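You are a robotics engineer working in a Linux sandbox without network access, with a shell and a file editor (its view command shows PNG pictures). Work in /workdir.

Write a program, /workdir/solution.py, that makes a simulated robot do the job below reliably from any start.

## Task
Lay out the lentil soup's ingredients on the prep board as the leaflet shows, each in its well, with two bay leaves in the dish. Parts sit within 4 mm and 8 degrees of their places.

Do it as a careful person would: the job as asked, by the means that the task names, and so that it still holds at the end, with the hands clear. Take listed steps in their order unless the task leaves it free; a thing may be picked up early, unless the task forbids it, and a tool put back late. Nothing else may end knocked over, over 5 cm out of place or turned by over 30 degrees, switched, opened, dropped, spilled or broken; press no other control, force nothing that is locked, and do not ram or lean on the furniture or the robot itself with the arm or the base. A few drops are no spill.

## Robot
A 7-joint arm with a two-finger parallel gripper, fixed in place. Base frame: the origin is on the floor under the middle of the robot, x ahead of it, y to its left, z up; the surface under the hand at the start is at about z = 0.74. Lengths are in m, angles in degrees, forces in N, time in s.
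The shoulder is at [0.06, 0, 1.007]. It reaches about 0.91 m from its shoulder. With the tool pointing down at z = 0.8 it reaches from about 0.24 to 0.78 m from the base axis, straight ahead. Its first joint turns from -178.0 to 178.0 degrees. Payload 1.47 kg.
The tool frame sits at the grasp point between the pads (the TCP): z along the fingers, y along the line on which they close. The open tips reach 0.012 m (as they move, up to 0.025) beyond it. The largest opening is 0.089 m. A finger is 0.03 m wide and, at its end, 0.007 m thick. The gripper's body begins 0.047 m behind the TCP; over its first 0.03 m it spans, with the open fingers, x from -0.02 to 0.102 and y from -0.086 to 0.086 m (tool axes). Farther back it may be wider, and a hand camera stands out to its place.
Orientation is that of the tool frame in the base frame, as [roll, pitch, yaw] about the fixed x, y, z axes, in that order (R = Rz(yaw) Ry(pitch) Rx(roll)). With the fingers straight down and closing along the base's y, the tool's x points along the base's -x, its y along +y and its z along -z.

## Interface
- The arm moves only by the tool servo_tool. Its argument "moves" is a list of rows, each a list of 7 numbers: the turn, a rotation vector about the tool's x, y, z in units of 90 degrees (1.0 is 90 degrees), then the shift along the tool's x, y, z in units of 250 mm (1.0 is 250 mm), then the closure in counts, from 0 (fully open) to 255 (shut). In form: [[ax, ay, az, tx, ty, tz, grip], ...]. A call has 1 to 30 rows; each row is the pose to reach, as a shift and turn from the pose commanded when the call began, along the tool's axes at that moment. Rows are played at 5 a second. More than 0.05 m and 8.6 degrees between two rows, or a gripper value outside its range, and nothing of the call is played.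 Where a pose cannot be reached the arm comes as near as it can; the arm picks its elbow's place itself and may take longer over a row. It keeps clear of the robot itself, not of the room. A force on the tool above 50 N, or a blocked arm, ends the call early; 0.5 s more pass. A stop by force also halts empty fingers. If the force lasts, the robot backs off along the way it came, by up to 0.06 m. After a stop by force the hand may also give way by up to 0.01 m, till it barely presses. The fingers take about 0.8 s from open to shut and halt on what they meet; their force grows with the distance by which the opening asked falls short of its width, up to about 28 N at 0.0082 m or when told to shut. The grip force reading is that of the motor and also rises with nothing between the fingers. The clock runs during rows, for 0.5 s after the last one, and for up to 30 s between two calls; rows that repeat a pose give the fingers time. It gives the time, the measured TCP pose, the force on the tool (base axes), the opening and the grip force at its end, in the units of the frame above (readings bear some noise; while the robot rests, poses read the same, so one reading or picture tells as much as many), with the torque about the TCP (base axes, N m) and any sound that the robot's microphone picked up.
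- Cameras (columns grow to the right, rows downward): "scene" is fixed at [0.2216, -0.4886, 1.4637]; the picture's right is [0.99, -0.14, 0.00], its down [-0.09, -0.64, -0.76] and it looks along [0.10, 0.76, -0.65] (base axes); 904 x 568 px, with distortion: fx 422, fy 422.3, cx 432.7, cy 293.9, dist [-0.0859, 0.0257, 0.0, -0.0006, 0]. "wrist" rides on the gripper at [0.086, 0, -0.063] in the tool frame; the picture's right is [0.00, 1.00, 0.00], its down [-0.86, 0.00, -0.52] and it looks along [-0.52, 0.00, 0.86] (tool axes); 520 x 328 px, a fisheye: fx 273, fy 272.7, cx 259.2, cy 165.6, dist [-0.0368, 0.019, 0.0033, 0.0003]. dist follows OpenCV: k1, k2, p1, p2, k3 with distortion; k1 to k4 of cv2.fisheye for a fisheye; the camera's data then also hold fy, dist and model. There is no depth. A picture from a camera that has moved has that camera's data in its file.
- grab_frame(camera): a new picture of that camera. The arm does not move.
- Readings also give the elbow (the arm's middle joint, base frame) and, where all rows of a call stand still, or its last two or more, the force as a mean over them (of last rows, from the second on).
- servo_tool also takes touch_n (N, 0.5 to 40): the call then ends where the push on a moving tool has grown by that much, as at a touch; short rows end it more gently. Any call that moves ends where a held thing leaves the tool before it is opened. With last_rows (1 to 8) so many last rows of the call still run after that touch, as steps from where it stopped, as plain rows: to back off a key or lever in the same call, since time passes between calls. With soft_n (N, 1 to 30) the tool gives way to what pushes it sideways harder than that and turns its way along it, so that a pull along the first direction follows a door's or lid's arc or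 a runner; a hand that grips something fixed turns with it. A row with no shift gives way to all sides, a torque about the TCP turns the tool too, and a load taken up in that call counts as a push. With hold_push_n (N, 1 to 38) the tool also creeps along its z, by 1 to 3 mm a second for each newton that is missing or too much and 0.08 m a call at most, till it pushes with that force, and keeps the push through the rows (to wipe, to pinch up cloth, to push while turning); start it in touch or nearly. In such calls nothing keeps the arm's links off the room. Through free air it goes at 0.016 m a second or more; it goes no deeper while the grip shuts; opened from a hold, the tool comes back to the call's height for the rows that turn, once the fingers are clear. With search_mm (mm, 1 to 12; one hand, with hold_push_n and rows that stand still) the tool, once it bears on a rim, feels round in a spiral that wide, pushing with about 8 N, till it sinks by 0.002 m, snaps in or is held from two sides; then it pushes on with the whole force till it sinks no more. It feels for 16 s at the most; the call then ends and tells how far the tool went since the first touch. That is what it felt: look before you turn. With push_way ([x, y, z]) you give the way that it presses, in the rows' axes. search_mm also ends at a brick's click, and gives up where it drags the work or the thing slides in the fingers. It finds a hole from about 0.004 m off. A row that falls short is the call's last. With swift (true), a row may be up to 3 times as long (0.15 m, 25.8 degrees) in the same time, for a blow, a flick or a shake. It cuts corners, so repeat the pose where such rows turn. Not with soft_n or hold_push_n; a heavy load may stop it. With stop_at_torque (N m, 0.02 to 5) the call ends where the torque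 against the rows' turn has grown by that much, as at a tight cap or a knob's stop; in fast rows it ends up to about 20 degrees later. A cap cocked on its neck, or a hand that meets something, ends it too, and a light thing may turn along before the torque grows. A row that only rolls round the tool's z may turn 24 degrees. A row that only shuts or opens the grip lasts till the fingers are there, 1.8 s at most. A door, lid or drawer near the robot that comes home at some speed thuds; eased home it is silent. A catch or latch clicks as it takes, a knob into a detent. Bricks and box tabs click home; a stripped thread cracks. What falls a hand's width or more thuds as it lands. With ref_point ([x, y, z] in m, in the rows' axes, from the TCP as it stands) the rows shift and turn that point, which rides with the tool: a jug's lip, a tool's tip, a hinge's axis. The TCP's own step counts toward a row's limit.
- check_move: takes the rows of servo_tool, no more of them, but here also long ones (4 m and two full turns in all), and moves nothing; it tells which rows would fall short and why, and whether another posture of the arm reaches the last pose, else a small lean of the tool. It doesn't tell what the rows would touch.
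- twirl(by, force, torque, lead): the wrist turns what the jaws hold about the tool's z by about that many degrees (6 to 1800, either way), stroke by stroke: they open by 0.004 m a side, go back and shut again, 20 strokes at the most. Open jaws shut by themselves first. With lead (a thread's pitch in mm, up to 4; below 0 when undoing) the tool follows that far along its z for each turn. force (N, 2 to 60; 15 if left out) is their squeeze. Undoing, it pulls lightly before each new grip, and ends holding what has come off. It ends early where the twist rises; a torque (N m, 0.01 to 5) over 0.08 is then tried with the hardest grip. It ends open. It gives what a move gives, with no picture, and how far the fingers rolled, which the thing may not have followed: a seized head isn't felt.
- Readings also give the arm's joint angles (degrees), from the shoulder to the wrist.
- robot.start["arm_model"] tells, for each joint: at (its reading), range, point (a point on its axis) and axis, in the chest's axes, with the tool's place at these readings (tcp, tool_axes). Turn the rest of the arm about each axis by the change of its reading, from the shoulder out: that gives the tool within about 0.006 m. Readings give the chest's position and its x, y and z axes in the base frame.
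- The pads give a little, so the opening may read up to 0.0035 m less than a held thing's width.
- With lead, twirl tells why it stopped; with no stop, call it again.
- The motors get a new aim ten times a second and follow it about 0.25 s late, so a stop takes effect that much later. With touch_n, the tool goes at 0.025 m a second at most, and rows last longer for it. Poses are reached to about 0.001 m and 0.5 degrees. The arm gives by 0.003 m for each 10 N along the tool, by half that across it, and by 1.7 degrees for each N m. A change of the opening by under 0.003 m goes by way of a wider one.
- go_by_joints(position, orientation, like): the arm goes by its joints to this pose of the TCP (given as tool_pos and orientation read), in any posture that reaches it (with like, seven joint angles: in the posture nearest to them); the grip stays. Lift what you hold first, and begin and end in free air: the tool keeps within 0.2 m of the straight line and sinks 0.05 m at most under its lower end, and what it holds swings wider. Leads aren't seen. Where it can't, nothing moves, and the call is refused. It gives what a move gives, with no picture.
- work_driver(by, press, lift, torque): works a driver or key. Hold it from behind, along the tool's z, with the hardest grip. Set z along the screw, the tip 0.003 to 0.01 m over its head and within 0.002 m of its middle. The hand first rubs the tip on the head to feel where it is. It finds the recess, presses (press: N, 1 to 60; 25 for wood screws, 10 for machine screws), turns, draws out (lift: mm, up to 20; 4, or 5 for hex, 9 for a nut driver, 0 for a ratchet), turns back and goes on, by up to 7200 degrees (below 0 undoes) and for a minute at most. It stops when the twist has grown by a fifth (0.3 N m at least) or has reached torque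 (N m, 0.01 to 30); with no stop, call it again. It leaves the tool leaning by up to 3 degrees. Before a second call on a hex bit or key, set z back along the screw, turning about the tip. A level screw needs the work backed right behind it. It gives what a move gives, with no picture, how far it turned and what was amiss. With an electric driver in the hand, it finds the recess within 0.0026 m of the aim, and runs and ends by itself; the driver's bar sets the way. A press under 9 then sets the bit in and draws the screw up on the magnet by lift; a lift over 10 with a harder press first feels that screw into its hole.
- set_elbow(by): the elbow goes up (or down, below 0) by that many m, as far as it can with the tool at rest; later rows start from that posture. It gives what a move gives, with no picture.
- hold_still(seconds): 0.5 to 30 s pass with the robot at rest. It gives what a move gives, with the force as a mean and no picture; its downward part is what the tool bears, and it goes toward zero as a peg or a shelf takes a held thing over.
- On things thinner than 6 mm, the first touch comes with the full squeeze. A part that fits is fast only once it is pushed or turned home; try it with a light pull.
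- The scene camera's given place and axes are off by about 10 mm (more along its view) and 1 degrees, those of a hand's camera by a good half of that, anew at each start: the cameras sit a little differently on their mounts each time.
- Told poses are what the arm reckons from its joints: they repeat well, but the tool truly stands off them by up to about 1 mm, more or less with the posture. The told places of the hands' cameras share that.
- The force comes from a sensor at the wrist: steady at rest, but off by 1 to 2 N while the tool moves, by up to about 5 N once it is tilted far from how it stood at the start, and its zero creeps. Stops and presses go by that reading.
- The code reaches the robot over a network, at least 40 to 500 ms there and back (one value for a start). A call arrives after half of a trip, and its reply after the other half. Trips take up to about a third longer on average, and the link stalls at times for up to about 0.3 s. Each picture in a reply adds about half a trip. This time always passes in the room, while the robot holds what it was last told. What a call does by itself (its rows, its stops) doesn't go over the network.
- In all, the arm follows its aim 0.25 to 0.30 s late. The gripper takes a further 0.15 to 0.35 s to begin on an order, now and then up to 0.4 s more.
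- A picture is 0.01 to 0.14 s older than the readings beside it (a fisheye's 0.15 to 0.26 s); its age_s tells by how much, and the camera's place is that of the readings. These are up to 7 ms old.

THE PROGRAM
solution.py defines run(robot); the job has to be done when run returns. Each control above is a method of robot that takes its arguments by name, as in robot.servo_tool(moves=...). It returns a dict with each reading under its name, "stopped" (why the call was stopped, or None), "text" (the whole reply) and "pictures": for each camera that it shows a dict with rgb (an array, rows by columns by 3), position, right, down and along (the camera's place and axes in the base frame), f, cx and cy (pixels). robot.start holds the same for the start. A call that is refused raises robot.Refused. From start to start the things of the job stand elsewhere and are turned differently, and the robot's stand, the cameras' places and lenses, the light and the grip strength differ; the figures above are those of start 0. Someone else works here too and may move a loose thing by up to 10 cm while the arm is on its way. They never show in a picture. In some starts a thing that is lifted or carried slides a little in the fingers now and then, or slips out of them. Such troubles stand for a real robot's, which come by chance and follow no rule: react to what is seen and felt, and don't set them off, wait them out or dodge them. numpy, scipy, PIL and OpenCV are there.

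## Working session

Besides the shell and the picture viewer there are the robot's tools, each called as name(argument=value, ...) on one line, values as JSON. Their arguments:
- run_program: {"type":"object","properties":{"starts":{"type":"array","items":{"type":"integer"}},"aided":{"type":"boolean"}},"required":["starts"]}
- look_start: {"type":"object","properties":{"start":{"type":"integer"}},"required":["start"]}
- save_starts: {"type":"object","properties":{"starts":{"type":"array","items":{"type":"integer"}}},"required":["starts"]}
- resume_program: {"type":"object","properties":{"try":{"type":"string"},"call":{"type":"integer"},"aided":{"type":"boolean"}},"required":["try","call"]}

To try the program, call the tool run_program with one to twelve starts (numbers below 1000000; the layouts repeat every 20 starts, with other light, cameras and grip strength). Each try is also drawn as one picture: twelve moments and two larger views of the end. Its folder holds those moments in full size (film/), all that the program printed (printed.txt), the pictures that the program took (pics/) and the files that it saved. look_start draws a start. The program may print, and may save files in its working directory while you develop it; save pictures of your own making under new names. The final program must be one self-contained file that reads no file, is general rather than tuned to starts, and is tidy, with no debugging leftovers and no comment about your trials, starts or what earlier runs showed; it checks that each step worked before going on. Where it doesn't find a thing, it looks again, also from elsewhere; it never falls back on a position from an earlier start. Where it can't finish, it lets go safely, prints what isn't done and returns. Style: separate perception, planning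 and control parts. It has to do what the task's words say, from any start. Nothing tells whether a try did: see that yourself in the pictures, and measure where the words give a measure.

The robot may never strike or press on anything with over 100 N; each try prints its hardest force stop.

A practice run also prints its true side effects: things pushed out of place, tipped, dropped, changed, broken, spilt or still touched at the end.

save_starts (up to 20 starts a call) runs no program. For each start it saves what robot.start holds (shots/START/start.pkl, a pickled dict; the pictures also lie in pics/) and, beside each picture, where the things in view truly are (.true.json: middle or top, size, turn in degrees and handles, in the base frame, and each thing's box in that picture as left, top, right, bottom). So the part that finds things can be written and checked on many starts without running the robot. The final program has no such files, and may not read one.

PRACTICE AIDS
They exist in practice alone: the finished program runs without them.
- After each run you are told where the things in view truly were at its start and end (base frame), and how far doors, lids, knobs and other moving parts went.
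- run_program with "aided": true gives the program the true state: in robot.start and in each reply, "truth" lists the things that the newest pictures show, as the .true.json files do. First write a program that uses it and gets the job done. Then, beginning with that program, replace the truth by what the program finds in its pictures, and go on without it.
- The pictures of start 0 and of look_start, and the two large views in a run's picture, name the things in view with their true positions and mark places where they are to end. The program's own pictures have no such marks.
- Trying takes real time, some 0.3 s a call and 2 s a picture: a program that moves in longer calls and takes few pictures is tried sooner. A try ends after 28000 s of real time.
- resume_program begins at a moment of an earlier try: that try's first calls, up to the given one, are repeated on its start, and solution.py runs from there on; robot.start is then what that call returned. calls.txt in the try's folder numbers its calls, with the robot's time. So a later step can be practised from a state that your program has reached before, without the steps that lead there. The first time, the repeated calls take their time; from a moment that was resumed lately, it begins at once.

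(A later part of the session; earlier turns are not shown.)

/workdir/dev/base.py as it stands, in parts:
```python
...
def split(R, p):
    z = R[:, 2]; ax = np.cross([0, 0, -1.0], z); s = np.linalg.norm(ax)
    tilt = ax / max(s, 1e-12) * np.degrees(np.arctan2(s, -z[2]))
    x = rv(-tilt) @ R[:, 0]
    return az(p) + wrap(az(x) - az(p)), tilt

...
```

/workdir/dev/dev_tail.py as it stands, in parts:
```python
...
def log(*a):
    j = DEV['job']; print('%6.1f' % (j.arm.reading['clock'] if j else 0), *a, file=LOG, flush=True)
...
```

run_program(starts=[0,1,2,3,4,5,6,7,8,9,10,11], aided=true)

```text
start 0: the program ran to its end; ended at 551 s after 242 calls; force stops 0; side effects: none; picture: runs/017_start0/film.png
truly, at the start (base frame, m): prep board middle [0.528, 0.222, 0.762], turned -45.0 degrees; sausage link middle [0.199, 0.452, 0.766], turned 41.0 degrees; squash quarter middle [0.415, 0.491, 0.772], turned -37.0 degrees; baby potato middle [0.219, 0.374, 0.772], turned 25.0 degrees; baby potato middle [0.293, 0.334, 0.772], turned 60.0 degrees; pearl onion middle [0.323, 0.568, 0.778], turned -25.0 degrees; salad tomato middle [0.323, 0.434, 0.774], turned -45.0 degrees; lentil jar middle [0.786, 0.119, 0.795], turned -45.0 degrees; oregano tin middle [0.829, -0.036, 0.771], turned -45.0 degrees; cumin tin middle [0.712, 0.059, 0.771], turned -45.0 degrees; coriander tin middle [0.853, 0.059, 0.771], turned -45.0 degrees; herb dish middle [0.643, -0.034, 0.766], turned -45.0 degrees; fresh bay leaf middle [0.708, -0.121, 0.787], turned -50.0 degrees; fresh bay leaf middle [0.736, -0.15, 0.787], turned -50.0 degrees; slate board middle [0.528, 0.222, 0.759], turned -45.0 degrees
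truly, at the end (base frame, m): prep board middle [0.528, 0.222, 0.762], turned -45.0 degrees; sausage link middle [0.199, 0.452, 0.766], turned 41.0 degrees; squash quarter middle [0.415, 0.491, 0.772], turned -37.0 degrees; baby potato middle [0.219, 0.374, 0.772], turned 25.0 degrees; baby potato middle [0.293, 0.334, 0.772], turned 60.0 degrees; pearl onion middle [0.323, 0.568, 0.778], turned -25.0 degrees; salad tomato middle [0.323, 0.434, 0.774], turned -45.0 degrees; lentil jar middle [0.786, 0.119, 0.795], turned -45.0 degrees; oregano tin middle [0.829, -0.036, 0.771], turned -45.0 degrees; cumin tin middle [0.712, 0.059, 0.771], turned -45.0 degrees; coriander tin middle [0.853, 0.059, 0.771], turned -45.0 degrees; herb dish middle [0.568, 0.082, 0.774], turned -45.0 degrees; fresh bay leaf middle [0.655, -0.095, 0.754], turned -19.0 degrees; fresh bay leaf middle [0.56, 0.074, 0.766], turned -47.0 degrees; slate board middle [0.528, 0.222, 0.759], turned -45.0 degrees; paprika tin middle [0.772, 0.013, 0.771], turned -45.0 degrees

start 1: the program ran to its end; ended at 511 s after 204 calls; force stops 0; side effects: none; picture: runs/017_start1/film.png
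truly, at the start (base frame, m): prep board middle [0.528, 0.222, 0.762], turned -45.0 degrees; sausage link middle [0.199, 0.452, 0.766], turned 41.0 degrees; squash quarter middle [0.415, 0.491, 0.772], turned -37.0 degrees; baby potato middle [0.219, 0.374, 0.772], turned 25.0 degrees; baby potato middle [0.293, 0.334, 0.772], turned 60.0 degrees; pearl onion middle [0.323, 0.568, 0.778], turned -25.0 degrees; salad tomato middle [0.323, 0.434, 0.774], turned -45.0 degrees; lentil jar middle [0.786, 0.119, 0.795], turned -45.0 degrees; oregano tin middle [0.829, -0.036, 0.771], turned -45.0 degrees; cumin tin middle [0.712, 0.059, 0.771], turned -45.0 degrees; coriander tin middle [0.853, 0.059, 0.771], turned -45.0 degrees; herb dish middle [0.643, -0.034, 0.766], turned -45.0 degrees; fresh bay leaf middle [0.708, -0.121, 0.787], turned -50.0 degrees; fresh bay leaf middle [0.736, -0.15, 0.787], turned -50.0 degrees
truly, at the end (base frame, m): prep board middle [0.528, 0.222, 0.762], turned -45.0 degrees; sausage link middle [0.199, 0.452, 0.766], turned 41.0 degrees; squash quarter middle [0.415, 0.491, 0.772], turned -37.0 degrees; baby potato middle [0.219, 0.374, 0.772], turned 25.0 degrees; baby potato middle [0.293, 0.334, 0.772], turned 60.0 degrees; pearl onion middle [0.323, 0.568, 0.778], turned -25.0 degrees; salad tomato middle [0.323, 0.434, 0.774], turned -45.0 degrees; lentil jar middle [0.786, 0.119, 0.795], turned -45.0 degrees; oregano tin middle [0.829, -0.036, 0.771], turned -45.0 degrees; cumin tin middle [0.712, 0.059, 0.771], turned -45.0 degrees; coriander tin middle [0.853, 0.059, 0.771], turned -45.0 degrees; herb dish middle [0.568, 0.082, 0.774], turned -46.0 degrees; fresh bay leaf middle [0.577, 0.09, 0.766], turned -52.0 degrees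; fresh bay leaf middle [0.758, -0.126, 0.754], turned -57.0 degrees; slate board middle [0.528, 0.222, 0.759], turned -45.0 degrees; paprika tin middle [0.772, 0.013, 0.771], turned -45.0 degrees

start 2: the program ran to its end; ended at 382 s after 170 calls; force stops 0; side effects: none; picture: runs/017_start2/film.png
truly, at the start (base frame, m): prep board middle [0.539, 0.221, 0.762], turned -44.0 degrees; sausage link middle [0.207, 0.446, 0.766], turned 42.0 degrees; squash quarter middle [0.422, 0.488, 0.772], turned -36.0 degrees; baby potato middle [0.227, 0.368, 0.772], turned 26.0 degrees; baby potato middle [0.302, 0.329, 0.772], turned 61.0 degrees; pearl onion middle [0.329, 0.564, 0.778], turned -24.0 degrees; salad tomato middle [0.331, 0.43, 0.774], turned -44.0 degrees; lentil jar middle [0.799, 0.122, 0.795], turned -44.0 degrees; oregano tin middle [0.843, -0.033, 0.771], turned -44.0 degrees; cumin tin middle [0.725, 0.061, 0.771], turned -44.0 degrees; coriander tin middle [0.867, 0.063, 0.771], turned -44.0 degrees; herb dish middle [0.657, -0.034, 0.766], turned -44.0 degrees; fresh bay leaf middle [0.724, -0.12, 0.787], turned -49.0 degrees; fresh bay leaf middle [0.752, -0.148, 0.787], turned -49.0 degrees
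truly, at the end (base frame, m): prep board middle [0.539, 0.221, 0.762], turned -44.0 degrees; sausage link middle [0.207, 0.446, 0.766], turned 42.0 degrees; squash quarter middle [0.422, 0.488, 0.772], turned -36.0 degrees; baby potato middle [0.227, 0.368, 0.772], turned 26.0 degrees; baby potato middle [0.302, 0.329, 0.772], turned 61.0 degrees; pearl onion middle [0.329, 0.564, 0.778], turned -24.0 degrees; salad tomato middle [0.331, 0.43, 0.774], turned -44.0 degrees; lentil jar middle [0.799, 0.122, 0.795], turned -44.0 degrees; oregano tin middle [0.843, -0.033, 0.771], turned -44.0 degrees; cumin tin middle [0.725, 0.061, 0.771], turned -44.0 degrees; coriander tin middle [0.867, 0.063, 0.771], turned -44.0 degrees; herb dish middle [0.582, 0.082, 0.774], turned -44.0 degrees; fresh bay leaf middle [0.587, 0.089, 0.766], turned -50.0 degrees; fresh bay leaf middle [0.573, 0.073, 0.766], turned -49.0 degrees; slate board middle [0.539, 0.221, 0.759], turned -44.0 degrees; paprika tin middle [0.786, 0.015, 0.771], turned -44.0 degrees

start 3: the program ran to its end; ended at 394 s after 176 calls; force stops 0; side effects: none; picture: runs/017_start3/film.png
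truly, at the start (base frame, m): prep board middle [0.528, 0.222, 0.762], turned -45.0 degrees; sausage link middle [0.199, 0.452, 0.766], turned 41.0 degrees; squash quarter middle [0.415, 0.491, 0.772], turned -37.0 degrees; baby potato middle [0.219, 0.374, 0.772], turned 25.0 degrees; baby potato middle [0.293, 0.334, 0.772], turned 60.0 degrees; pearl onion middle [0.323, 0.568, 0.778], turned -25.0 degrees; salad tomato middle [0.323, 0.434, 0.774], turned -45.0 degrees; lentil jar middle [0.786, 0.119, 0.795], turned -45.0 degrees; oregano tin middle [0.829, -0.036, 0.771], turned -45.0 degrees; cumin tin middle [0.712, 0.059, 0.771], turned -45.0 degrees; coriander tin middle [0.853, 0.059, 0.771], turned -45.0 degrees; herb dish middle [0.643, -0.034, 0.766], turned -45.0 degrees; fresh bay leaf middle [0.708, -0.121, 0.787], turned -50.0 degrees; fresh bay leaf middle [0.736, -0.15, 0.787], turned -50.0 degrees
truly, at the end (base frame, m): prep board middle [0.528, 0.222, 0.762], turned -45.0 degrees; sausage link middle [0.199, 0.452, 0.766], turned 41.0 degrees; squash quarter middle [0.415, 0.491, 0.772], turned -37.0 degrees; baby potato middle [0.219, 0.374, 0.772], turned 25.0 degrees; baby potato middle [0.293, 0.334, 0.772], turned 60.0 degrees; pearl onion middle [0.323, 0.568, 0.778], turned -25.0 degrees; salad tomato middle [0.323, 0.434, 0.774], turned -45.0 degrees; lentil jar middle [0.786, 0.119, 0.795], turned -45.0 degrees; oregano tin middle [0.829, -0.036, 0.771], turned -45.0 degrees; cumin tin middle [0.712, 0.059, 0.771], turned -45.0 degrees; coriander tin middle [0.853, 0.059, 0.771], turned -45.0 degrees; herb dish middle [0.568, 0.083, 0.774], turned -44.0 degrees; fresh bay leaf middle [0.576, 0.091, 0.766], turned -45.0 degrees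; fresh bay leaf middle [0.559, 0.073, 0.766], turned -47.0 degrees; slate board middle [0.528, 0.222, 0.759], turned -45.0 degrees; paprika tin middle [0.772, 0.013, 0.771], turned -45.0 degrees

start 4: the program ran to its end; ended at 441 s after 177 calls; force stops 0; side effects: none; picture: runs/017_start4/film.png
truly, at the start (base frame, m): prep board middle [0.528, 0.222, 0.762], turned -45.0 degrees; sausage link middle [0.199, 0.452, 0.766], turned 41.0 degrees; squash quarter middle [0.415, 0.491, 0.772], turned -37.0 degrees; baby potato middle [0.218, 0.374, 0.772], turned 25.0 degrees; baby potato middle [0.293, 0.334, 0.772], turned 60.0 degrees; pearl onion middle [0.323, 0.568, 0.778], turned -25.0 degrees; salad tomato middle [0.323, 0.434, 0.774], turned -45.0 degrees; lentil jar middle [0.786, 0.119, 0.795], turned -45.0 degrees; oregano tin middle [0.829, -0.036, 0.771], turned -45.0 degrees; cumin tin middle [0.712, 0.059, 0.771], turned -45.0 degrees; coriander tin middle [0.853, 0.059, 0.771], turned -45.0 degrees; herb dish middle [0.643, -0.034, 0.766], turned -45.0 degrees; fresh bay leaf middle [0.708, -0.121, 0.787], turned -50.0 degrees; fresh bay leaf middle [0.736, -0.149, 0.787], turned -50.0 degrees; slate board middle [0.528, 0.222, 0.759], turned -45.0 degrees; recipe leaflet middle [0.753, 0.425, 0.873], turned -46.0 degrees
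truly, at the end (base frame, m): prep board middle [0.528, 0.222, 0.762], turned -45.0 degrees; sausage link middle [0.199, 0.452, 0.766], turned 41.0 degrees; squash quarter middle [0.415, 0.491, 0.772], turned -37.0 degrees; baby potato middle [0.218, 0.374, 0.772], turned 25.0 degrees; baby potato middle [0.293, 0.334, 0.772], turned 60.0 degrees; pearl onion middle [0.323, 0.568, 0.778], turned -25.0 degrees; salad tomato middle [0.323, 0.434, 0.774], turned -45.0 degrees; lentil jar middle [0.786, 0.119, 0.795], turned -45.0 degrees; oregano tin middle [0.829, -0.036, 0.771], turned -45.0 degrees; cumin tin middle [0.712, 0.059, 0.771], turned -45.0 degrees; coriander tin middle [0.853, 0.059, 0.771], turned -45.0 degrees; herb dish middle [0.568, 0.083, 0.774], turned -43.0 degrees; fresh bay leaf middle [0.576, 0.09, 0.766], turned -46.0 degrees; fresh bay leaf middle [0.561, 0.075, 0.766], turned -47.0 degrees; slate board middle [0.528, 0.222, 0.759], turned -45.0 degrees; paprika tin middle [0.772, 0.013, 0.771], turned -45.0 degrees

start 5: the program ran to its end; ended at 445 s after 192 calls; force stops 0; side effects: none; picture: runs/017_start5/film.png
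truly, at the start (base frame, m): prep board middle [0.532, 0.224, 0.762], turned -45.0 degrees; sausage link middle [0.204, 0.455, 0.766], turned 41.0 degrees; squash quarter middle [0.42, 0.493, 0.772], turned -37.0 degrees; baby potato middle [0.223, 0.377, 0.772], turned 25.0 degrees; baby potato middle [0.298, 0.337, 0.772], turned 60.0 degrees; pearl onion middle [0.328, 0.571, 0.778], turned -25.0 degrees; salad tomato middle [0.328, 0.437, 0.774], turned -45.0 degrees; lentil jar middle [0.79, 0.121, 0.795], turned -45.0 degrees; oregano tin middle [0.833, -0.034, 0.771], turned -45.0 degrees; cumin tin middle [0.716, 0.061, 0.771], turned -45.0 degrees; coriander tin middle [0.857, 0.061, 0.771], turned -45.0 degrees; herb dish middle [0.647, -0.032, 0.766], turned -45.0 degrees; fresh bay leaf middle [0.712, -0.119, 0.787], turned -50.0 degrees; fresh bay leaf middle [0.74, -0.147, 0.787], turned -50.0 degrees; slate board middle [0.532, 0.224, 0.759], turned -45.0 degrees
truly, at the end (base frame, m): prep board middle [0.532, 0.224, 0.762], turned -45.0 degrees; sausage link middle [0.204, 0.455, 0.766], turned 41.0 degrees; squash quarter middle [0.42, 0.493, 0.772], turned -37.0 degrees; baby potato middle [0.223, 0.377, 0.772], turned 25.0 degrees; baby potato middle [0.298, 0.337, 0.772], turned 60.0 degrees; pearl onion middle [0.328, 0.571, 0.778], turned -25.0 degrees; salad tomato middle [0.328, 0.437, 0.774], turned -45.0 degrees; lentil jar middle [0.79, 0.121, 0.795], turned -45.0 degrees; oregano tin middle [0.833, -0.034, 0.771], turned -45.0 degrees; cumin tin middle [0.716, 0.061, 0.771], turned -45.0 degrees; coriander tin middle [0.857, 0.061, 0.771], turned -45.0 degrees; herb dish middle [0.573, 0.085, 0.774], turned -45.0 degrees;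 fresh bay leaf middle [0.58, 0.092, 0.766], turned -51.0 degrees; fresh bay leaf middle [0.563, 0.077, 0.766], turned -54.0 degrees; slate board middle [0.532, 0.224, 0.759], turned -45.0 degrees; paprika tin middle [0.776, 0.015, 0.771], turned -45.0 degrees

start 6: the program ran to its end; ended at 420 s after 180 calls; force stops 0; side effects: none; picture: runs/017_start6/film.png
truly, at the start (base frame, m): prep board middle [0.528, 0.222, 0.762], turned -45.0 degrees; sausage link middle [0.199, 0.452, 0.766], turned 41.0 degrees; squash quarter middle [0.415, 0.491, 0.772], turned -37.0 degrees; baby potato middle [0.219, 0.374, 0.772], turned 25.0 degrees; baby potato middle [0.293, 0.334, 0.772], turned 60.0 degrees; pearl onion middle [0.323, 0.568, 0.778], turned -25.0 degrees; salad tomato middle [0.323, 0.434, 0.774], turned -45.0 degrees; lentil jar middle [0.786, 0.119, 0.795], turned -45.0 degrees; oregano tin middle [0.829, -0.036, 0.771], turned -45.0 degrees; cumin tin middle [0.712, 0.059, 0.771], turned -45.0 degrees; coriander tin middle [0.853, 0.059, 0.771], turned -45.0 degrees; herb dish middle [0.643, -0.034, 0.766], turned -45.0 degrees; fresh bay leaf middle [0.708, -0.121, 0.787], turned -50.0 degrees; fresh bay leaf middle [0.736, -0.15, 0.787], turned -50.0 degrees; slate board middle [0.528, 0.222, 0.759], turned -45.0 degrees; paprika tin middle [0.772, 0.013, 0.771], turned -45.0 degrees
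truly, at the end (base frame, m): prep board middle [0.528, 0.222, 0.762], turned -45.0 degrees; sausage link middle [0.199, 0.452, 0.766], turned 41.0 degrees; squash quarter middle [0.415, 0.491, 0.772], turned -37.0 degrees; baby potato middle [0.219, 0.374, 0.772], turned 25.0 degrees; baby potato middle [0.293, 0.334, 0.772], turned 60.0 degrees; pearl onion middle [0.323, 0.568, 0.778], turned -25.0 degrees; salad tomato middle [0.323, 0.434, 0.774], turned -45.0 degrees; lentil jar middle [0.786, 0.119, 0.795], turned -45.0 degrees; oregano tin middle [0.829, -0.036, 0.771], turned -45.0 degrees; cumin tin middle [0.712, 0.059, 0.771], turned -45.0 degrees; coriander tin middle [0.853, 0.059, 0.771], turned -45.0 degrees; herb dish middle [0.569, 0.082, 0.774], turned -44.0 degrees; fresh bay leaf middle [0.576, 0.091, 0.766], turned -47.0 degrees; fresh bay leaf middle [0.561, 0.074, 0.766], turned -47.0 degrees; slate board middle [0.528, 0.222, 0.759], turned -45.0 degrees; paprika tin middle [0.772, 0.013, 0.771], turned -45.0 degrees

start 7: the program ran to its end; ended at 379 s after 160 calls; force stops 0; side effects: none; picture: runs/017_start7/film.png
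truly, at the start (base frame, m): prep board middle [0.536, 0.229, 0.762], turned -45.0 degrees; sausage link middle [0.206, 0.456, 0.766], turned 41.0 degrees; squash quarter middle [0.421, 0.496, 0.772], turned -37.0 degrees; baby potato middle [0.226, 0.378, 0.772], turned 25.0 degrees; baby potato middle [0.3, 0.339, 0.772], turned 60.0 degrees; pearl onion middle [0.328, 0.573, 0.778], turned -25.0 degrees; salad tomato middle [0.33, 0.439, 0.774], turned -45.0 degrees; lentil jar middle [0.795, 0.128, 0.795], turned -45.0 degrees; oregano tin middle [0.839, -0.027, 0.771], turned -45.0 degrees; cumin tin middle [0.722, 0.067, 0.771], turned -45.0 degrees; coriander tin middle [0.863, 0.069, 0.771], turned -45.0 degrees; herb dish middle [0.653, -0.026, 0.766], turned -45.0 degrees; fresh bay leaf middle [0.719, -0.113, 0.787], turned -50.0 degrees; fresh bay leaf middle [0.748, -0.141, 0.787], turned -49.0 degrees; slate board middle [0.536, 0.229, 0.759], turned -45.0 degrees
truly, at the end (base frame, m): prep board middle [0.537, 0.229, 0.762], turned -45.0 degrees; sausage link middle [0.206, 0.456, 0.766], turned 41.0 degrees; squash quarter middle [0.421, 0.496, 0.772], turned -37.0 degrees; baby potato middle [0.226, 0.378, 0.772], turned 25.0 degrees; baby potato middle [0.3, 0.339, 0.772], turned 60.0 degrees; pearl onion middle [0.328, 0.573, 0.778], turned -25.0 degrees; salad tomato middle [0.33, 0.439, 0.774], turned -45.0 degrees; lentil jar middle [0.795, 0.128, 0.795], turned -45.0 degrees; oregano tin middle [0.839, -0.027, 0.771], turned -45.0 degrees; cumin tin middle [0.722, 0.067, 0.771], turned -45.0 degrees; coriander tin middle [0.863, 0.069, 0.771], turned -45.0 degrees; herb dish middle [0.578, 0.09, 0.774], turned -46.0 degrees; fresh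 bay leaf middle [0.586, 0.096, 0.766], turned -39.0 degrees; fresh bay leaf middle [0.57, 0.08, 0.766], turned -43.0 degrees; slate board middle [0.536, 0.229, 0.759], turned -45.0 degrees; paprika tin middle [0.782, 0.022, 0.771], turned -45.0 degrees

start 8: the program ran to its end; ended at 286 s after 120 calls; force stops 0; side effects: none; picture: runs/017_start8/film.png
truly, at the start (base frame, m): prep board middle [0.528, 0.222, 0.762], turned -45.0 degrees; sausage link middle [0.199, 0.452, 0.766], turned 41.0 degrees; squash quarter middle [0.415, 0.491, 0.772], turned -37.0 degrees; baby potato middle [0.219, 0.374, 0.772], turned 25.0 degrees; baby potato middle [0.293, 0.334, 0.772], turned 60.0 degrees; pearl onion middle [0.323, 0.568, 0.778], turned -25.0 degrees; salad tomato middle [0.323, 0.434, 0.774], turned -45.0 degrees; lentil jar middle [0.786, 0.119, 0.795], turned -45.0 degrees; oregano tin middle [0.829, -0.036, 0.771], turned -45.0 degrees; cumin tin middle [0.712, 0.059, 0.771], turned -45.0 degrees; coriander tin middle [0.853, 0.059, 0.771], turned -45.0 degrees; herb dish middle [0.643, -0.034, 0.766], turned -45.0 degrees; fresh bay leaf middle [0.708, -0.121, 0.787], turned -50.0 degrees; fresh bay leaf middle [0.736, -0.15, 0.787], turned -50.0 degrees
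truly, at the end (base frame, m): prep board middle [0.528, 0.222, 0.762], turned -45.0 degrees; sausage link middle [0.199, 0.452, 0.766], turned 41.0 degrees; squash quarter middle [0.415, 0.491, 0.772], turned -37.0 degrees; baby potato middle [0.219, 0.374, 0.772], turned 25.0 degrees; baby potato middle [0.293, 0.334, 0.772], turned 60.0 degrees; pearl onion middle [0.323, 0.568, 0.778], turned -25.0 degrees; salad tomato middle [0.323, 0.434, 0.774], turned -45.0 degrees; lentil jar middle [0.786, 0.119, 0.795], turned -45.0 degrees; oregano tin middle [0.829, -0.036, 0.771], turned -45.0 degrees; cumin tin middle [0.712, 0.059, 0.771], turned -45.0 degrees; coriander tin middle [0.853, 0.059, 0.771], turned -45.0 degrees; herb dish middle [0.568, 0.082, 0.774], turned -44.0 degrees; fresh bay leaf middle [0.585, 0.217, 0.774], turned -73.0 degrees; fresh bay leaf middle [0.56, 0.075, 0.766], turned -49.0 degrees; slate board middle [0.528, 0.222, 0.759], turned -45.0 degrees; paprika tin middle [0.772, 0.013, 0.771], turned -45.0 degrees

start 9: the program ran to its end; ended at 616 s after 231 calls; force stops 0; side effects: none; picture: runs/017_start9/film.png
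truly, at the start (base frame, m): prep board middle [0.528, 0.222, 0.762], turned -45.0 degrees; sausage link middle [0.199, 0.452, 0.766], turned 41.0 degrees; squash quarter middle [0.415, 0.491, 0.772], turned -37.0 degrees; baby potato middle [0.219, 0.374, 0.772], turned 25.0 degrees; baby potato middle [0.293, 0.334, 0.772], turned 60.0 degrees; pearl onion middle [0.323, 0.568, 0.778], turned -25.0 degrees; salad tomato middle [0.323, 0.434, 0.774], turned -45.0 degrees; lentil jar middle [0.786, 0.119, 0.795], turned -45.0 degrees; oregano tin middle [0.829, -0.036, 0.771], turned -45.0 degrees; cumin tin middle [0.712, 0.059, 0.771], turned -45.0 degrees; coriander tin middle [0.853, 0.059, 0.771], turned -45.0 degrees; herb dish middle [0.643, -0.034, 0.766], turned -45.0 degrees; fresh bay leaf middle [0.708, -0.121, 0.787], turned -50.0 degrees; fresh bay leaf middle [0.736, -0.15, 0.787], turned -50.0 degrees; slate board middle [0.528, 0.222, 0.759], turned -45.0 degrees
truly, at the end (base frame, m): prep board middle [0.528, 0.222, 0.762], turned -45.0 degrees; sausage link middle [0.199, 0.452, 0.766], turned 41.0 degrees; squash quarter middle [0.415, 0.491, 0.772], turned -37.0 degrees; baby potato middle [0.219, 0.374, 0.772], turned 25.0 degrees; baby potato middle [0.293, 0.334, 0.772], turned 60.0 degrees; pearl onion middle [0.323, 0.568, 0.778], turned -25.0 degrees; salad tomato middle [0.323, 0.434, 0.774], turned -45.0 degrees; lentil jar middle [0.786, 0.119, 0.795], turned -45.0 degrees; oregano tin middle [0.829, -0.036, 0.771], turned -45.0 degrees; cumin tin middle [0.712, 0.059, 0.771], turned -45.0 degrees; coriander tin middle [0.853, 0.059, 0.771], turned -45.0 degrees; herb dish middle [0.568, 0.083, 0.774], turned -45.0 degrees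; fresh bay leaf middle [0.574, 0.09, 0.766], turned -47.0 degrees; fresh bay leaf middle [0.56, 0.073, 0.766], turned -47.0 degrees; slate board middle [0.528, 0.222, 0.759], turned -45.0 degrees; paprika tin middle [0.772, 0.013, 0.771], turned -45.0 degrees

start 10: the program ran to its end; ended at 459 s after 178 calls; force stops 0; side effects: none; picture: runs/017_start10/film.png
truly, at the start (base frame, m): prep board middle [0.538, 0.221, 0.762], turned -45.0 degrees; sausage link middle [0.208, 0.449, 0.766], turned 41.0 degrees; squash quarter middle [0.424, 0.489, 0.772], turned -37.0 degrees; baby potato middle [0.228, 0.371, 0.772], turned 25.0 degrees; baby potato middle [0.303, 0.332, 0.772], turned 60.0 degrees; pearl onion middle [0.331, 0.566, 0.778], turned -25.0 degrees; salad tomato middle [0.332, 0.432, 0.774], turned -45.0 degrees; lentil jar middle [0.797, 0.119, 0.795], turned -45.0 degrees; oregano tin middle [0.84, -0.036, 0.771], turned -45.0 degrees; cumin tin middle [0.723, 0.059, 0.771], turned -45.0 degrees; coriander tin middle [0.864, 0.06, 0.771], turned -45.0 degrees; herb dish middle [0.654, -0.035, 0.766], turned -45.0 degrees; fresh bay leaf middle [0.72, -0.121, 0.787], turned -50.0 degrees; fresh bay leaf middle [0.748, -0.15, 0.787], turned -49.0 degrees; slate board middle [0.538, 0.221, 0.759], turned -45.0 degrees; paprika tin middle [0.783, 0.013, 0.771], turned -45.0 degrees
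truly, at the end (base frame, m): prep board middle [0.538, 0.221, 0.762], turned -45.0 degrees; sausage link middle [0.208, 0.449, 0.766], turned 41.0 degrees; squash quarter middle [0.424, 0.489, 0.772], turned -37.0 degrees; baby potato middle [0.228, 0.371, 0.772], turned 25.0 degrees; baby potato middle [0.303, 0.332, 0.772], turned 60.0 degrees; pearl onion middle [0.331, 0.566, 0.778], turned -25.0 degrees; salad tomato middle [0.332, 0.432, 0.774], turned -45.0 degrees; lentil jar middle [0.797, 0.119, 0.795], turned -45.0 degrees; oregano tin middle [0.84, -0.036, 0.771], turned -45.0 degrees; cumin tin middle [0.723, 0.059, 0.771], turned -45.0 degrees; coriander tin middle [0.864, 0.06, 0.771], turned -45.0 degrees; herb dish middle [0.579, 0.082, 0.774], turned -44.0 degrees; fresh bay leaf middle [0.587, 0.089, 0.766], turned -47.0 degrees; fresh bay leaf middle [0.572, 0.073, 0.766], turned -46.0 degrees; slate board middle [0.538, 0.221, 0.759], turned -45.0 degrees; paprika tin middle [0.783, 0.013, 0.771], turned -45.0 degrees

start 11: the program ran to its end; ended at 340 s after 148 calls; force stops 0; side effects: none; picture: runs/017_start11/film.png
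truly, at the start (base frame, m): prep board middle [0.528, 0.222, 0.762], turned -45.0 degrees; sausage link middle [0.199, 0.452, 0.766], turned 41.0 degrees; squash quarter middle [0.415, 0.491, 0.772], turned -37.0 degrees; baby potato middle [0.219, 0.374, 0.772], turned 25.0 degrees; baby potato middle [0.293, 0.334, 0.772], turned 60.0 degrees; pearl onion middle [0.323, 0.568, 0.778], turned -25.0 degrees; salad tomato middle [0.323, 0.434, 0.774], turned -45.0 degrees; lentil jar middle [0.786, 0.119, 0.795], turned -45.0 degrees; oregano tin middle [0.829, -0.036, 0.771], turned -45.0 degrees; cumin tin middle [0.712, 0.059, 0.771], turned -45.0 degrees; coriander tin middle [0.853, 0.059, 0.771], turned -45.0 degrees; herb dish middle [0.643, -0.034, 0.766], turned -45.0 degrees; fresh bay leaf middle [0.708, -0.121, 0.787], turned -50.0 degrees; fresh bay leaf middle [0.736, -0.15, 0.787], turned -50.0 degrees; slate board middle [0.528, 0.222, 0.759], turned -45.0 degrees
truly, at the end (base frame, m): prep board middle [0.528, 0.222, 0.762], turned -45.0 degrees; sausage link middle [0.199, 0.452, 0.766], turned 41.0 degrees; squash quarter middle [0.415, 0.491, 0.772], turned -37.0 degrees; baby potato middle [0.219, 0.374, 0.772], turned 25.0 degrees; baby potato middle [0.293, 0.334, 0.772], turned 60.0 degrees; pearl onion middle [0.323, 0.568, 0.778], turned -25.0 degrees; salad tomato middle [0.323, 0.434, 0.774], turned -45.0 degrees; lentil jar middle [0.786, 0.119, 0.795], turned -45.0 degrees; oregano tin middle [0.829, -0.036, 0.771], turned -45.0 degrees; cumin tin middle [0.712, 0.059, 0.771], turned -45.0 degrees; coriander tin middle [0.853, 0.059, 0.771], turned -45.0 degrees; herb dish middle [0.568, 0.083, 0.774], turned -44.0 degrees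; fresh bay leaf middle [0.575, 0.088, 0.766], turned -43.0 degrees; fresh bay leaf middle [0.56, 0.073, 0.766], turned -44.0 degrees; slate board middle [0.528, 0.222, 0.759], turned -45.0 degrees; paprika tin middle [0.772, 0.013, 0.771], turned -45.0 degrees
```

```bash
cd /workdir; grep -h "examine.*leaf" runs/017_*/log.txt | wc -l; echo "first landings:"; for s in 0 1 2 3 4 5 6 7 8 9 10 11; do awk -v s=$s '/grip 8\.|grip 2[45]\./{f=1} f&&/examine.*leaf/{print s, $0; f=0}' runs/017_start$s/log.txt; done | cut -c1-150; grep -H "SWING\|swung\|SHORT" runs/017_*/log.txt | grep -v "  [0-9]\.[0-9] " | cut -c1-130;  grep -H "TROUBLE" runs/017_*/log.txt | cut -c10-100 | uniq -c -f2
```

```text
97
first landings:
0  459.2     examine #46 second leaf [0.85, 0.82, 0.72] (127.6 -81.7 -6.2 y-2 t0) TRUE(128.1 -82.1 -6.1 y-2 t3)
1  169.4     examine #17 first leaf [0.84, 0.83, 0.68] (128.1 -60.3 -6.4 y-9 t0) TRUE(127.6 -60.0 -5.9 y-9 t3)
2  179.7     examine #21 first leaf [0.85, 0.83, 0.65] (127.3 -59.1 -6.3 y-3 t0) TRUE(128.5 -58.8 -6.0 y-3 t3)
2  236.7     examine #27 second leaf [0.85, 0.83, 0.53] (126.8 -81.1 -6.5 y-0 t0) TRUE(127.4 -80.8 -6.0 y-1 t3)
5  164.9     examine #17 first leaf [0.85, 0.82, 0.45] (128.0 -59.3 -6.5 y-1 t0) TRUE(128.0 -59.1 -6.4 y-1 t3)
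7  151.0     examine #17 first leaf [0.81, 0.75, 0.29] (127.6 -61.5 -6.4 y1 t0) TRUE(128.4 -62.1 -6.0 y1 t3)
7  205.9     examine #23 second leaf [0.82, 0.78, 0.65] (127.7 -82.5 -6.1 y-5 t1) TRUE(128.2 -83.4 -6.0 y-6 t3)
8  219.4     examine #25 second leaf [0.81, 0.76, 0.72] (127.0 -81.2 -7.0 y1 t0) TRUE(128.0 -80.7 -5.8 y1 t3)
9  182.7     examine #17 first leaf [0.79, 0.78, 0.64] (125.5 -60.6 -6.5 y2 t0) TRUE(126.6 -60.1 -6.3 y3 t3)
9  410.3     examine #45 second leaf [0.83, 0.78, 0.58] (127.7 -82.0 -6.8 y-1 t0) TRUE(128.8 -82.0 -6.3 y-1 t3)
10  190.1     examine #21 first leaf [0.83, 0.81, 0.22] (126.5 -60.5 -6.2 y-0 t0) TRUE(128.3 -61.2 -5.2 y-1 t3)
10  254.0     examine #27 second leaf [0.82, 0.77, 0.22] (125.2 -81.4 -6.2 y1 t1) TRUE(126.7 -82.4 -5.2 y1 t3)
11  148.3     examine #17 first leaf [0.86, 0.78, 0.28] (126.6 -59.8 -6.1 y-0 t1) TRUE(127.1 -59.4 -6.0 y-0 t3)
11  207.7     examine #23 second leaf [0.85, 0.82, 0.14] (127.8 -81.7 -6.2 y1 t1) TRUE(128.5 -82.0 -6.0 y1 t3)
runs/017_start0/log.txt: 106.9     SWING from [10.4, 2.7, 0.7, 104.6, -0.2, 72.8, 11.2]
runs/017_start0/log.txt: 111.4     swung [-93.6, -13.6, 97.7, 104.5, 14.0, 74.2, 0.4]
runs/017_start0/log.txt: 113.5     SWING from [-53.6, -19.5, 66.5, 114.4, 18.8, 74.4, -12.6]
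runs/017_start0/log.txt: 117.5     swung [19.5, -6.7, 2.1, 115.1, 0.3, 71.4, 2.3]
runs/017_start0/log.txt: 141.2     SHORT [ 0.665 -0.055  0.849] [42. 19. 43.] gap [ 0.034 20.245] [-12.2, 73.0, -4.1, 21.4, 16.3, 
runs/017_start0/log.txt: 143.1     SHORT [ 0.681 -0.084  0.877] [23. 11. 45.] gap [0.014 0.361] [-13.2, 71.2, 1.1, 21.3, 11.7, 108
runs/017_start0/log.txt: 153.5     SHORT [ 0.684 -0.091  0.872] [23. 10. 45.] gap [0.04 0.  ] [-10.5, 73.0, -13.9, 23.2, 24.7, 105
runs/017_start1/log.txt: 383.5     SHORT [ 0.67  -0.008  0.849] [42. 19. 43.] gap [ 0.133 38.605] [-11.4, 70.7, 1.7, 23.8, 1.9, 90
runs/017_start1/log.txt: 385.2     SHORT [ 0.744 -0.118  0.889] [ 6.  3. 44.] gap [0.015 0.361] [-11.3, 69.5, 1.2, 22.5, 2.4, 93.1
runs/017_start1/log.txt: 395.3     SHORT [ 0.744 -0.12   0.891] [ 6.  3. 44.] gap [0.009 0.721] [-11.7, 69.6, 2.8, 21.0, 0.9, 93.9
runs/017_start3/log.txt: 101.2     SWING from [24.0, 2.7, -13.2, 104.9, 0.6, 72.6, 11.1]
runs/017_start3/log.txt: 105.6     swung [-92.8, -13.2, 97.2, 104.7, 13.6, 73.9, 0.8]
runs/017_start3/log.txt: 107.5     SWING from [-53.7, -20.0, 66.6, 114.6, 19.2, 74.5, -13.0]
runs/017_start3/log.txt: 111.0     swung [20.6, -6.6, 1.4, 115.3, 0.0, 71.3, 2.5]
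runs/017_start4/log.txt: 129.7     SHORT [ 0.673 -0.002  0.851] [42. 20. 44.] gap [ 0.047 16.818] [-12.1, 71.1, 6.5, 25.9, 9.0, 10
runs/017_start6/log.txt: 123.8     SWING from [-15.7, 2.7, 27.6, 105.0, -1.4, 72.4, 12.3]
runs/017_start6/log.txt: 127.5     swung [-93.9, -14.2, 97.7, 104.2, 14.9, 74.5, 0.0]
runs/017_start6/log.txt: 129.4     SWING from [-53.1, -20.2, 66.3, 114.8, 18.8, 74.2, -12.8]
runs/017_start6/log.txt: 133.0     swung [20.6, -6.9, 1.3, 115.3, 0.0, 71.5, 2.6]
runs/017_start9/log.txt: 114.3     SWING from [9.4, 2.2, 1.7, 105.3, 0.1, 72.5, 11.1]
runs/017_start9/log.txt: 119.2     swung [-91.9, -13.5, 96.1, 104.9, 13.9, 74.0, 0.4]
runs/017_start9/log.txt: 121.4     SWING from [-52.8, -19.3, 66.0, 114.5, 18.4, 74.6, -12.5]
runs/017_start9/log.txt: 125.5     swung [20.7, -6.9, 1.0, 115.4, 0.5, 71.3, 2.2]
runs/017_start9/log.txt: 233.6     SHORT [ 0.661 -0.058  0.849] [45. 12. 40.] gap [ 0.039 15.144] [-16.7, 75.1, 0.3, 19.5, 21.2, 1
      2 start0/log.txt: 141.2 TROUBLE in carry the arm fell short
      1 start0/log.txt: 178.8 TROUBLE in take the grip is wrong
      1 start0/log.txt: 208.6 TROUBLE in carry stopped in row 3: the held thing left the tool; the 
      1 start0/log.txt: 241.5 TROUBLE in take the grip is wrong
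      4 start0/log.txt: 272.6 TROUBLE in carry stopped in row 3: the held thing left the tool; the 
      1 start0/log.txt: 389.4 TROUBLE in take the grip is wrong
      2 start0/log.txt: 497.6 TROUBLE in slide stopped in row 3: the held thing left the tool; the 
      2 start1/log.txt: 383.5 TROUBLE in carry the arm fell short
      2 start1/log.txt: 402.7 TROUBLE in approach there is no way to hold it
      1 start1/log.txt: 430.1 TROUBLE in slide stopped in row 4: the held thing left the tool; the 
      1 start1/log.txt: 500.5 TROUBLE in slide stopped in row 2: the held thing left the tool; the 
      1 start10/log.txt: 448.9 TROUBLE in slide stopped in row 3: the held thing left the tool; the
      8 start11/log.txt: 219.6 TROUBLE in slide stopped in row 4: the held thing left the tool; the
      1 start2/log.txt: 248.3 TROUBLE in slide stopped in row 5: the held thing left the tool; the 
      5 start2/log.txt: 264.5 TROUBLE in slide stopped in row 4: the held thing left the tool; the 
      1 start2/log.txt: 372.5 TROUBLE in slide stopped in row 5: the held thing left the tool; the 
      1 start4/log.txt: 129.7 TROUBLE in carry the arm fell short
      1 start4/log.txt: 154.1 TROUBLE in approach there is no way to hold it
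      1 start4/log.txt: 309.5 TROUBLE in slide stopped in row 4: the held thing left the tool; the 
      3 start4/log.txt: 355.3 TROUBLE in slide stopped in row 3: the held thing left the tool; the 
      1 start4/log.txt: 430.5 TROUBLE in slide stopped in row 4: the held thing left the tool; the 
      1 start5/log.txt: 210.3 TROUBLE in aim it has slipped out
      1 start5/log.txt: 243.8 TROUBLE in carry stopped in row 3: the held thing left the tool; the 
      2 start5/log.txt: 313.8 TROUBLE in slide stopped in row 4: the held thing left the tool; the 
      3 start5/log.txt: 346.8 TROUBLE in slide stopped in row 5: the held thing left the tool; the 
      2 start5/log.txt: 395.0 TROUBLE in slide stopped in row 4: the held thing left the tool; the 
      1 start5/log.txt: 434.2 TROUBLE in slide stopped in row 5: the held thing left the tool; the 
      1 start7/log.txt: 353.0 TROUBLE in slide stopped in row 3: the held thing left the tool; the 
      1 start7/log.txt: 369.5 TROUBLE in slide stopped in row 4: the held thing left the tool; the 
      1 start8/log.txt: 139.0 TROUBLE in aim it has slipped out
      2 start8/log.txt: 151.1 TROUBLE in approach there is no way to hold it
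      4 start8/log.txt: 231.2 TROUBLE in slide stopped in row 4: the held thing left the tool; the 
      1 start9/log.txt: 233.6 TROUBLE in carry the arm fell short
      1 start9/log.txt: 345.6 TROUBLE in find it isn't found
```

```bash
cd /workdir; python3 - <<'E'
import glob,re
import numpy as np
for s in range(12):
    for l in open(f'runs/017_start{s}/log.txt'):
        if 'SLIDE' in l:
            P=[np.array([float(x.lstrip('yt')) for x in m.split()])[[0,1,3]] for m in re.findall(r'\(([-\d. yt]+)\)',l)]
            k=0 if 'first' in l else 1
            T=P[3:];n=len(T)//2
            if n<2: k=0
            want=P[1]-P[0];got=T[n+k]-T[k];oth=(T[n+1-k]-T[1-k]) if n==2 else ''
            print(s,l.split('SLIDE')[1].split(']')[0][:28],k,'want',np.round(want,1),'got',np.round(got,1),'other',np.round(oth,1) if n==2 else '')
E
```

```text
0  [1.5, {} 1 want [ 0.2 -1.8 -6. ] got [ 0.  0. -2.] other [0. 0. 0.]
0  [1.5, {} 1 want [-2.9 -3.6  7. ] got [-0.7  0.7  2. ] other [0. 0. 0.]
0  [1.5, {} 1 want [-0.1  0.8  2. ] got [-0.7 -0.7  0. ] other [0. 0. 0.]
1  [3, {} 0 want [-0.1 -3.9  6. ] got [0.7 0.7 5. ] other [0. 0. 0.]
1  [3, {} 0 want [2.5 2.8 0. ] got [0. 0. 0.] other [0. 0. 0.]
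2  [1.5, {'hold_push_n': 3} 0 want [-2.7  3.3  7. ] got [-0.7  0.7  0. ] other [ 0.  -1.4 -1. ]
3  [1.5, {} 1 want [-1.6 -1.3  7. ] got [ 0.7 -0.7  0. ] other [0. 0. 0.]
3  [1.5, {} 1 want [0.5 2.5 2. ] got [0. 0. 0.] other [0. 0. 0.]
3  [1.5, {} 0 want [1.1 1.9 0. ] got [0. 0. 0.] other [0. 0. 0.]
3  [1.5, {} 0 want [0.5 0.  1. ] got [ 0.7 -0.7  2. ] other [0. 0. 0.]
3  [1.5, {} 1 want [0.7 0.3 6. ] got [0. 0. 1.] other [0. 0. 0.]
3  [1.5, {} 1 want [0.6 2.5 2. ] got [ 0.  0. -1.] other [0. 0. 0.]
3  [1.5, {} 0 want [-1.8  3.  -1. ] got [-0.7  0.7  0. ] other [0. 0. 0.]
3  [1.5, {} 0 want [ 0.7  0.2 -1. ] got [ 0.  0. -1.] other [0. 0. 0.]
4  [3, {} 1 want [ 3.5 -3.2  9. ] got [0. 0. 3.] other [0. 0. 0.]
4  [3, {} 0 want [-2.5  2.  -1. ] got [0.8 0.6 0. ] other [ 0.  0. -4.]
4  [3, {} 0 want [0.3 3.8 0. ] got [-1.5  0.1 -2. ] other [ 0.7  0.7 -2. ]
6  [1.5, {} 1 want [ 0.7 -2.9  0. ] got [ 0.  0. -1.] other [0. 0. 0.]
6  [1.5, {} 1 want [0.3 0.1 3. ] got [0. 0. 0.] other [ 0.  0. -1.]
6  [1.5, {} 0 want [0.7 4.4 2. ] got [0. 0. 2.] other [0. 0. 0.]
6  [1.5, {} 0 want [ 1.1  0.5 -1. ] got [ 0.  0. -1.] other [0. 0. 0.]
6  [1.5, {} 1 want [ 1.5 -2.6  6. ] got [ 0.7 -0.7  2. ] other [0. 0. 0.]
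6  [1.5, {} 1 want [0.2 0.5 1. ] got [ 0.  0. -1.] other [0. 0. 0.]
6  [1.5, {} 0 want [-1.4  2.6  6. ] got [-0.7  0.7 -2. ] other [0. 0. 0.]
6  [1.5, {} 0 want [0.9 0.2 2. ] got [0. 0. 0.] other [0. 0. 0.]
7  [3, {} 1 want [ 0.1 -2.3 10. ] got [ 0.  -1.4  0. ] other [0. 0. 0.]
7  [3, {} 1 want [-0.7  2.2  5. ] got [0.  1.4 3. ] other [0. 0. 0.]
7  [3, {} 0 want [-2.2  5.1  6. ] got [0.  1.4 2. ] other [0. 0. 0.]
7  [3, {} 0 want [-0.6  1.6 -2. ] got [ 0.  0. -1.] other [0. 0. 0.]
7  [3, {} 1 want [-3.4 -1.6  7. ] got [ 0.  -1.4  2. ] other [0. 0. 0.]
7  [3, {} 1 want [-0.4  2.6  0. ] got [-0.7  0.7  2. ] other [0. 0. 0.]
9  [1.5, {} 1 want [ 1.5 -1.6  3. ] got [ 0.  0. -1.] other [0. 0. 0.]
9  [1.5, {} 1 want [-0.9  0.7  3. ] got [0. 0. 0.] other [0. 0. 0.]
9  [1.5, {} 0 want [3.3 4.8 5. ] got [0. 0. 0.] other [0. 0. 0.]
9  [1.5, {} 0 want [ 1.5  1.1 -1. ] got [ 0.  0. -1.] other [0. 0. 0.]
9  [1.5, {} 1 want [ 1.3 -2.9 -7. ] got [ 0.  0. -1.] other [ 0.  0. -1.]
9  [1.5, {} 1 want [-0.8  0.9  3. ] got [0. 0. 1.] other [0. 0. 0.]
9  [1.5, {} 0 want [ 0.8  4.4 -8. ] got [ 0.  0. -1.] other [0. 0. 0.]
9  [1.5, {} 0 want [1.5 1.1 1. ] got [ 0.  0. -1.] other [0. 0. 0.]
10  [3, {} 1 want [ 4.5 -2.   5. ] got [ 0.7  0.7 -1. ] other [-0.7  0.7  0. ]
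10  [3, {} 1 want [1.5 0.1 0. ] got [0. 0. 0.] other [ 0.  0. -1.]
10  [3, {} 0 want [-1.6  4.5 -7. ] got [ 0.7 -0.7 -2. ] other [0. 0. 0.]
10  [3, {} 0 want [0.5 1.3 3. ] got [0. 0. 0.] other [0. 0. 0.]
10  [3, {} 1 want [ 2.3 -3.  -1. ] got [ 0.7 -0.8 -1. ] other [0. 0. 0.]
10  [3, {} 1 want [0.9 0.9 0. ] got [ 0.  0. -1.] other [0. 0. 0.]
10  [3, {} 0 want [2.9 5.1 1. ] got [ 0.  0. -3.] other [0. 0. 0.]
```

```bash
cd /workdir; for s in 3 7 11; do echo "--- $s"; sed -n '/== second leaf/,$p' runs/017_start$s/log.txt | sed -n '12,34p' | cut -c1-220 | grep -v SLIDE; done; grep -h "left the tool" runs/017_start11/calls.txt | head -3; for s in 3 4 6; do sed -n '/== first leaf/,$p' runs/017_start$s/log.txt | grep -m2 "examine.*leaf"; done
```

```text
--- 3
 209.2     feel short 1.1 F [1.7, 1.1, -0.3] w 0.0019
 210.6     grip 7.9 -> 8.1 0.0 N
 220.8     examine #23 second leaf [0.83, 0.81, 0.6] (126.1 -82.2 -6.2 y-2 t0) TRUE(127.2 -83.7 -5.3 y-2 t3)
 220.8     sits True [1.5 1.6 0.5]
 220.8   done
 230.0     stop: stopped in row 7: the force on the tool changed by as much as was aske None {'touch_n': 1.5} F [0.1, 1.0, 0.8]
 230.0     feel short 4.8 F [0.1, 1.0, 0.8] w 0.0007
 241.2     examine #25 second leaf [0.82, 0.82, 0.58] (126.5 -83.5 -6.4 y-2 t0) TRUE(127.9 -84.4 -5.3 y-2 t3)
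 251.7     stop: stopped in row 8: the force on the tool changed by as much as was aske None {'touch_n': 1.5} F [0.3, 0.8, -0.5]
 251.7     feel short 5.1 F [0.3, 0.8, -0.5] w 0.0019
 263.1     examine #27 second leaf [0.81, 0.8, 0.72] (126.2 -83.6 -6.3 y-2 t0) TRUE(127.9 -84.4 -5.3 y-2 t3)
 273.1     stop: stopped in row 6: the force on the tool changed by as much as was aske None {'touch_n': 1.5} F [0.0, 1.0, -0.1]
 273.1     feel short 5.0 F [0.0, 1.0, -0.1] w 0.0022
 283.8     examine #29 first leaf [0.82, 0.79, 0.18] (126.5 -59.0 -6.3 y-1 t0) TRUE(127.2 -59.7 -5.3 y-1 t3)
 293.9     stop: stopped in row 6: the force on the tool changed by as much as was aske None {'touch_n': 1.5} F [0.3, 1.2, 0.6]
 293.9     feel short 5.1 F [0.3, 1.2, 0.6] w 0.003
 305.1     examine #31 first leaf [0.84, 0.81, 0.45] (126.5 -59.2 -6.2 y1 t0) TRUE(127.9 -60.4 -5.3 y1 t3)
 315.3     stop: stopped in row 7: the force on the tool changed by as much as was aske None {'touch_n': 1.5} F [0.0, 0.8, 0.3]
 315.3     feel short 4.9 F [0.0, 0.8, 0.3] w 0.0007
--- 7
 195.3     grip 8.0 -> 8.0 0.1 N
 205.9     examine #23 second leaf [0.82, 0.78, 0.65] (127.7 -82.5 -6.1 y-5 t1) TRUE(128.2 -83.4 -6.0 y-6 t3)
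 205.9     local board (0.4 -0.3 0.3 y0 t0)
 205.9     sits True [1.7 5.  0.5]
 205.9   done
 214.4     feel short 4.5 F [0.0, 0.3, 0.2] w 0.0027
 225.7     examine #25 second leaf [0.87, 0.82, 0.58] (127.7 -83.2 -5.8 y-5 t1) TRUE(128.2 -84.8 -5.9 y-6 t3)
 237.0     feel short 3.6 F [0.0, 0.0, 0.5] w 0.0
 238.7     stop: stopped in row 5: the held thing left the tool; the commanded pose is  None {} F [0.0, 0.3, -0.2]
 249.0     examine #27 second leaf [0.86, 0.86, 0.74] (127.4 -83.0 -6.2 y-2 t0) TRUE(128.2 -83.4 -6.0 y-3 t1)
 259.6     feel short 4.7 F [0.1, 0.1, -0.1] w 0.0012
 272.7     examine #29 first leaf [0.85, 0.81, 0.42] (127.6 -60.6 -6.6 y2 t0) TRUE(128.4 -60.7 -6.0 y2 t3)
 283.0     feel short 4.9 F [0.0, 0.1, -0.2] w 0.0016
 294.1     examine #31 first leaf [0.8, 0.78, 0.51] (127.8 -60.3 -6.2 y1 t0) TRUE(128.4 -60.7 -6.0 y1 t3)
 305.2     feel short 4.1 F [-0.2, 0.0, 0.5] w 0.0
 307.0     stop: stopped in row 6: the held thing left the tool; the commanded pose is  None {} F [0.0, 0.0, -0.1]
 316.6     examine #33 second leaf [0.8, 0.75, 0.64] (127.4 -83.6 -6.3 y-0 t0) TRUE(128.2 -84.8 -5.9 y-1 t3)
 327.5     feel short 4.1 F [0.0, 0.2, 0.8] w 0.0
--- 11
 207.7     examine #23 second leaf [0.85, 0.82, 0.14] (127.8 -81.7 -6.2 y1 t1) TRUE(128.5 -82.0 -6.0 y1 t3)
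 207.7     sits True [1.1 1.5 0.5]
 207.7   done
 216.1     stop: stopped in row 8: the force on the tool changed by as much as was aske None {'touch_n': 1.5} F [-0.1, 0.1, 0.4]
 216.1     feel short 4.3 F [-0.1, 0.1, 0.4] w 0.002
 219.6     stop: stopped in row 4: the held thing left the tool; the commanded pose is  None {} F [-0.3, 0.1, -0.1]
 219.6 TROUBLE in slide stopped in row 4: the held thing left the tool; the commanded pose is now the measured one
 220.9     grip 12.0 -> 12.1 0.1 N
 231.3     stop: stopped in row 9: the force on the tool changed by as much as was aske None {'touch_n': 1.5} F [-0.3, 0.3, 0.4]
 231.3     feel short 3.9 F [-0.3, 0.3, 0.4] w 0.002
 235.3     stop: stopped in row 4: the held thing left the tool; the commanded pose is  None {} F [0.0, -0.2, 0.1]
 235.3 TROUBLE in slide stopped in row 4: the held thing left the tool; the commanded pose is now the measured one
 236.6     grip 12.0 -> 12.1 0.0 N
 246.7     stop: stopped in row 8: the force on the tool changed by as much as was aske None {'touch_n': 1.5} F [-0.1, 0.2, 0.0]
 246.7     feel short 3.6 F [-0.1, 0.2, 0.0] w 0.0
 250.7     stop: stopped in row 4: the held thing left the tool; the commanded pose is  None {} F [-0.2, 0.0, 0.1]
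 250.7 TROUBLE in slide stopped in row 4: the held thing left the tool; the commanded pose is now the measured one
 252.1     grip 12.0 -> 12.1 0.1 N
 261.9     stop: stopped in row 8: the force on the tool changed by as much as was aske None {'touch_n': 1.5} F [-0.5, 0.4, 0.8]
 261.9     feel short 3.9 F [-0.5, 0.4, 0.8] w 0.0016
 265.4     stop: stopped in row 4: the held thing left the tool; the commanded pose is  None {} F [-0.2, -0.1, 0.0]
 265.4 TROUBLE in slide stopped in row 4: the held thing left the tool; the commanded pose is now the measured one
 266.8     grip 12.0 -> 12.1 0.1 N
 162.6     examine #17 first leaf [0.83, 0.81, 0.18] (126.4 -58.7 -6.2 y-1 t0) TRUE(127.2 -59.7 -5.3 y-1 t3)
 220.8     examine #23 second leaf [0.83, 0.81, 0.6] (126.1 -82.2 -6.2 y-2 t0) TRUE(127.2 -83.7 -5.3 y-2 t3)
 162.4     examine #18 first leaf [0.58, 0.37, 0.0] (367.8 -120.9 9.7 y-20 t71) TRUE(369.8 -121.4 12.5 y-8 t77)
 210.7     examine #22 first leaf [0.81, 0.78, 0.68] (127.0 -57.8 -6.4 y-1 t1) TRUE(128.5 -59.0 -8.0 y-2 t3)
 181.0     examine #21 first leaf [0.79, 0.76, 0.22] (125.5 -59.4 -6.7 y-0 t0) TRUE(127.6 -59.8 -6.2 y-0 t3)
 234.8     examine #27 second leaf [0.77, 0.75, 0.0] (126.5 -80.8 -6.4 y-2 t1) TRUE(127.5 -81.0 -6.2 y-2 t3)
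```

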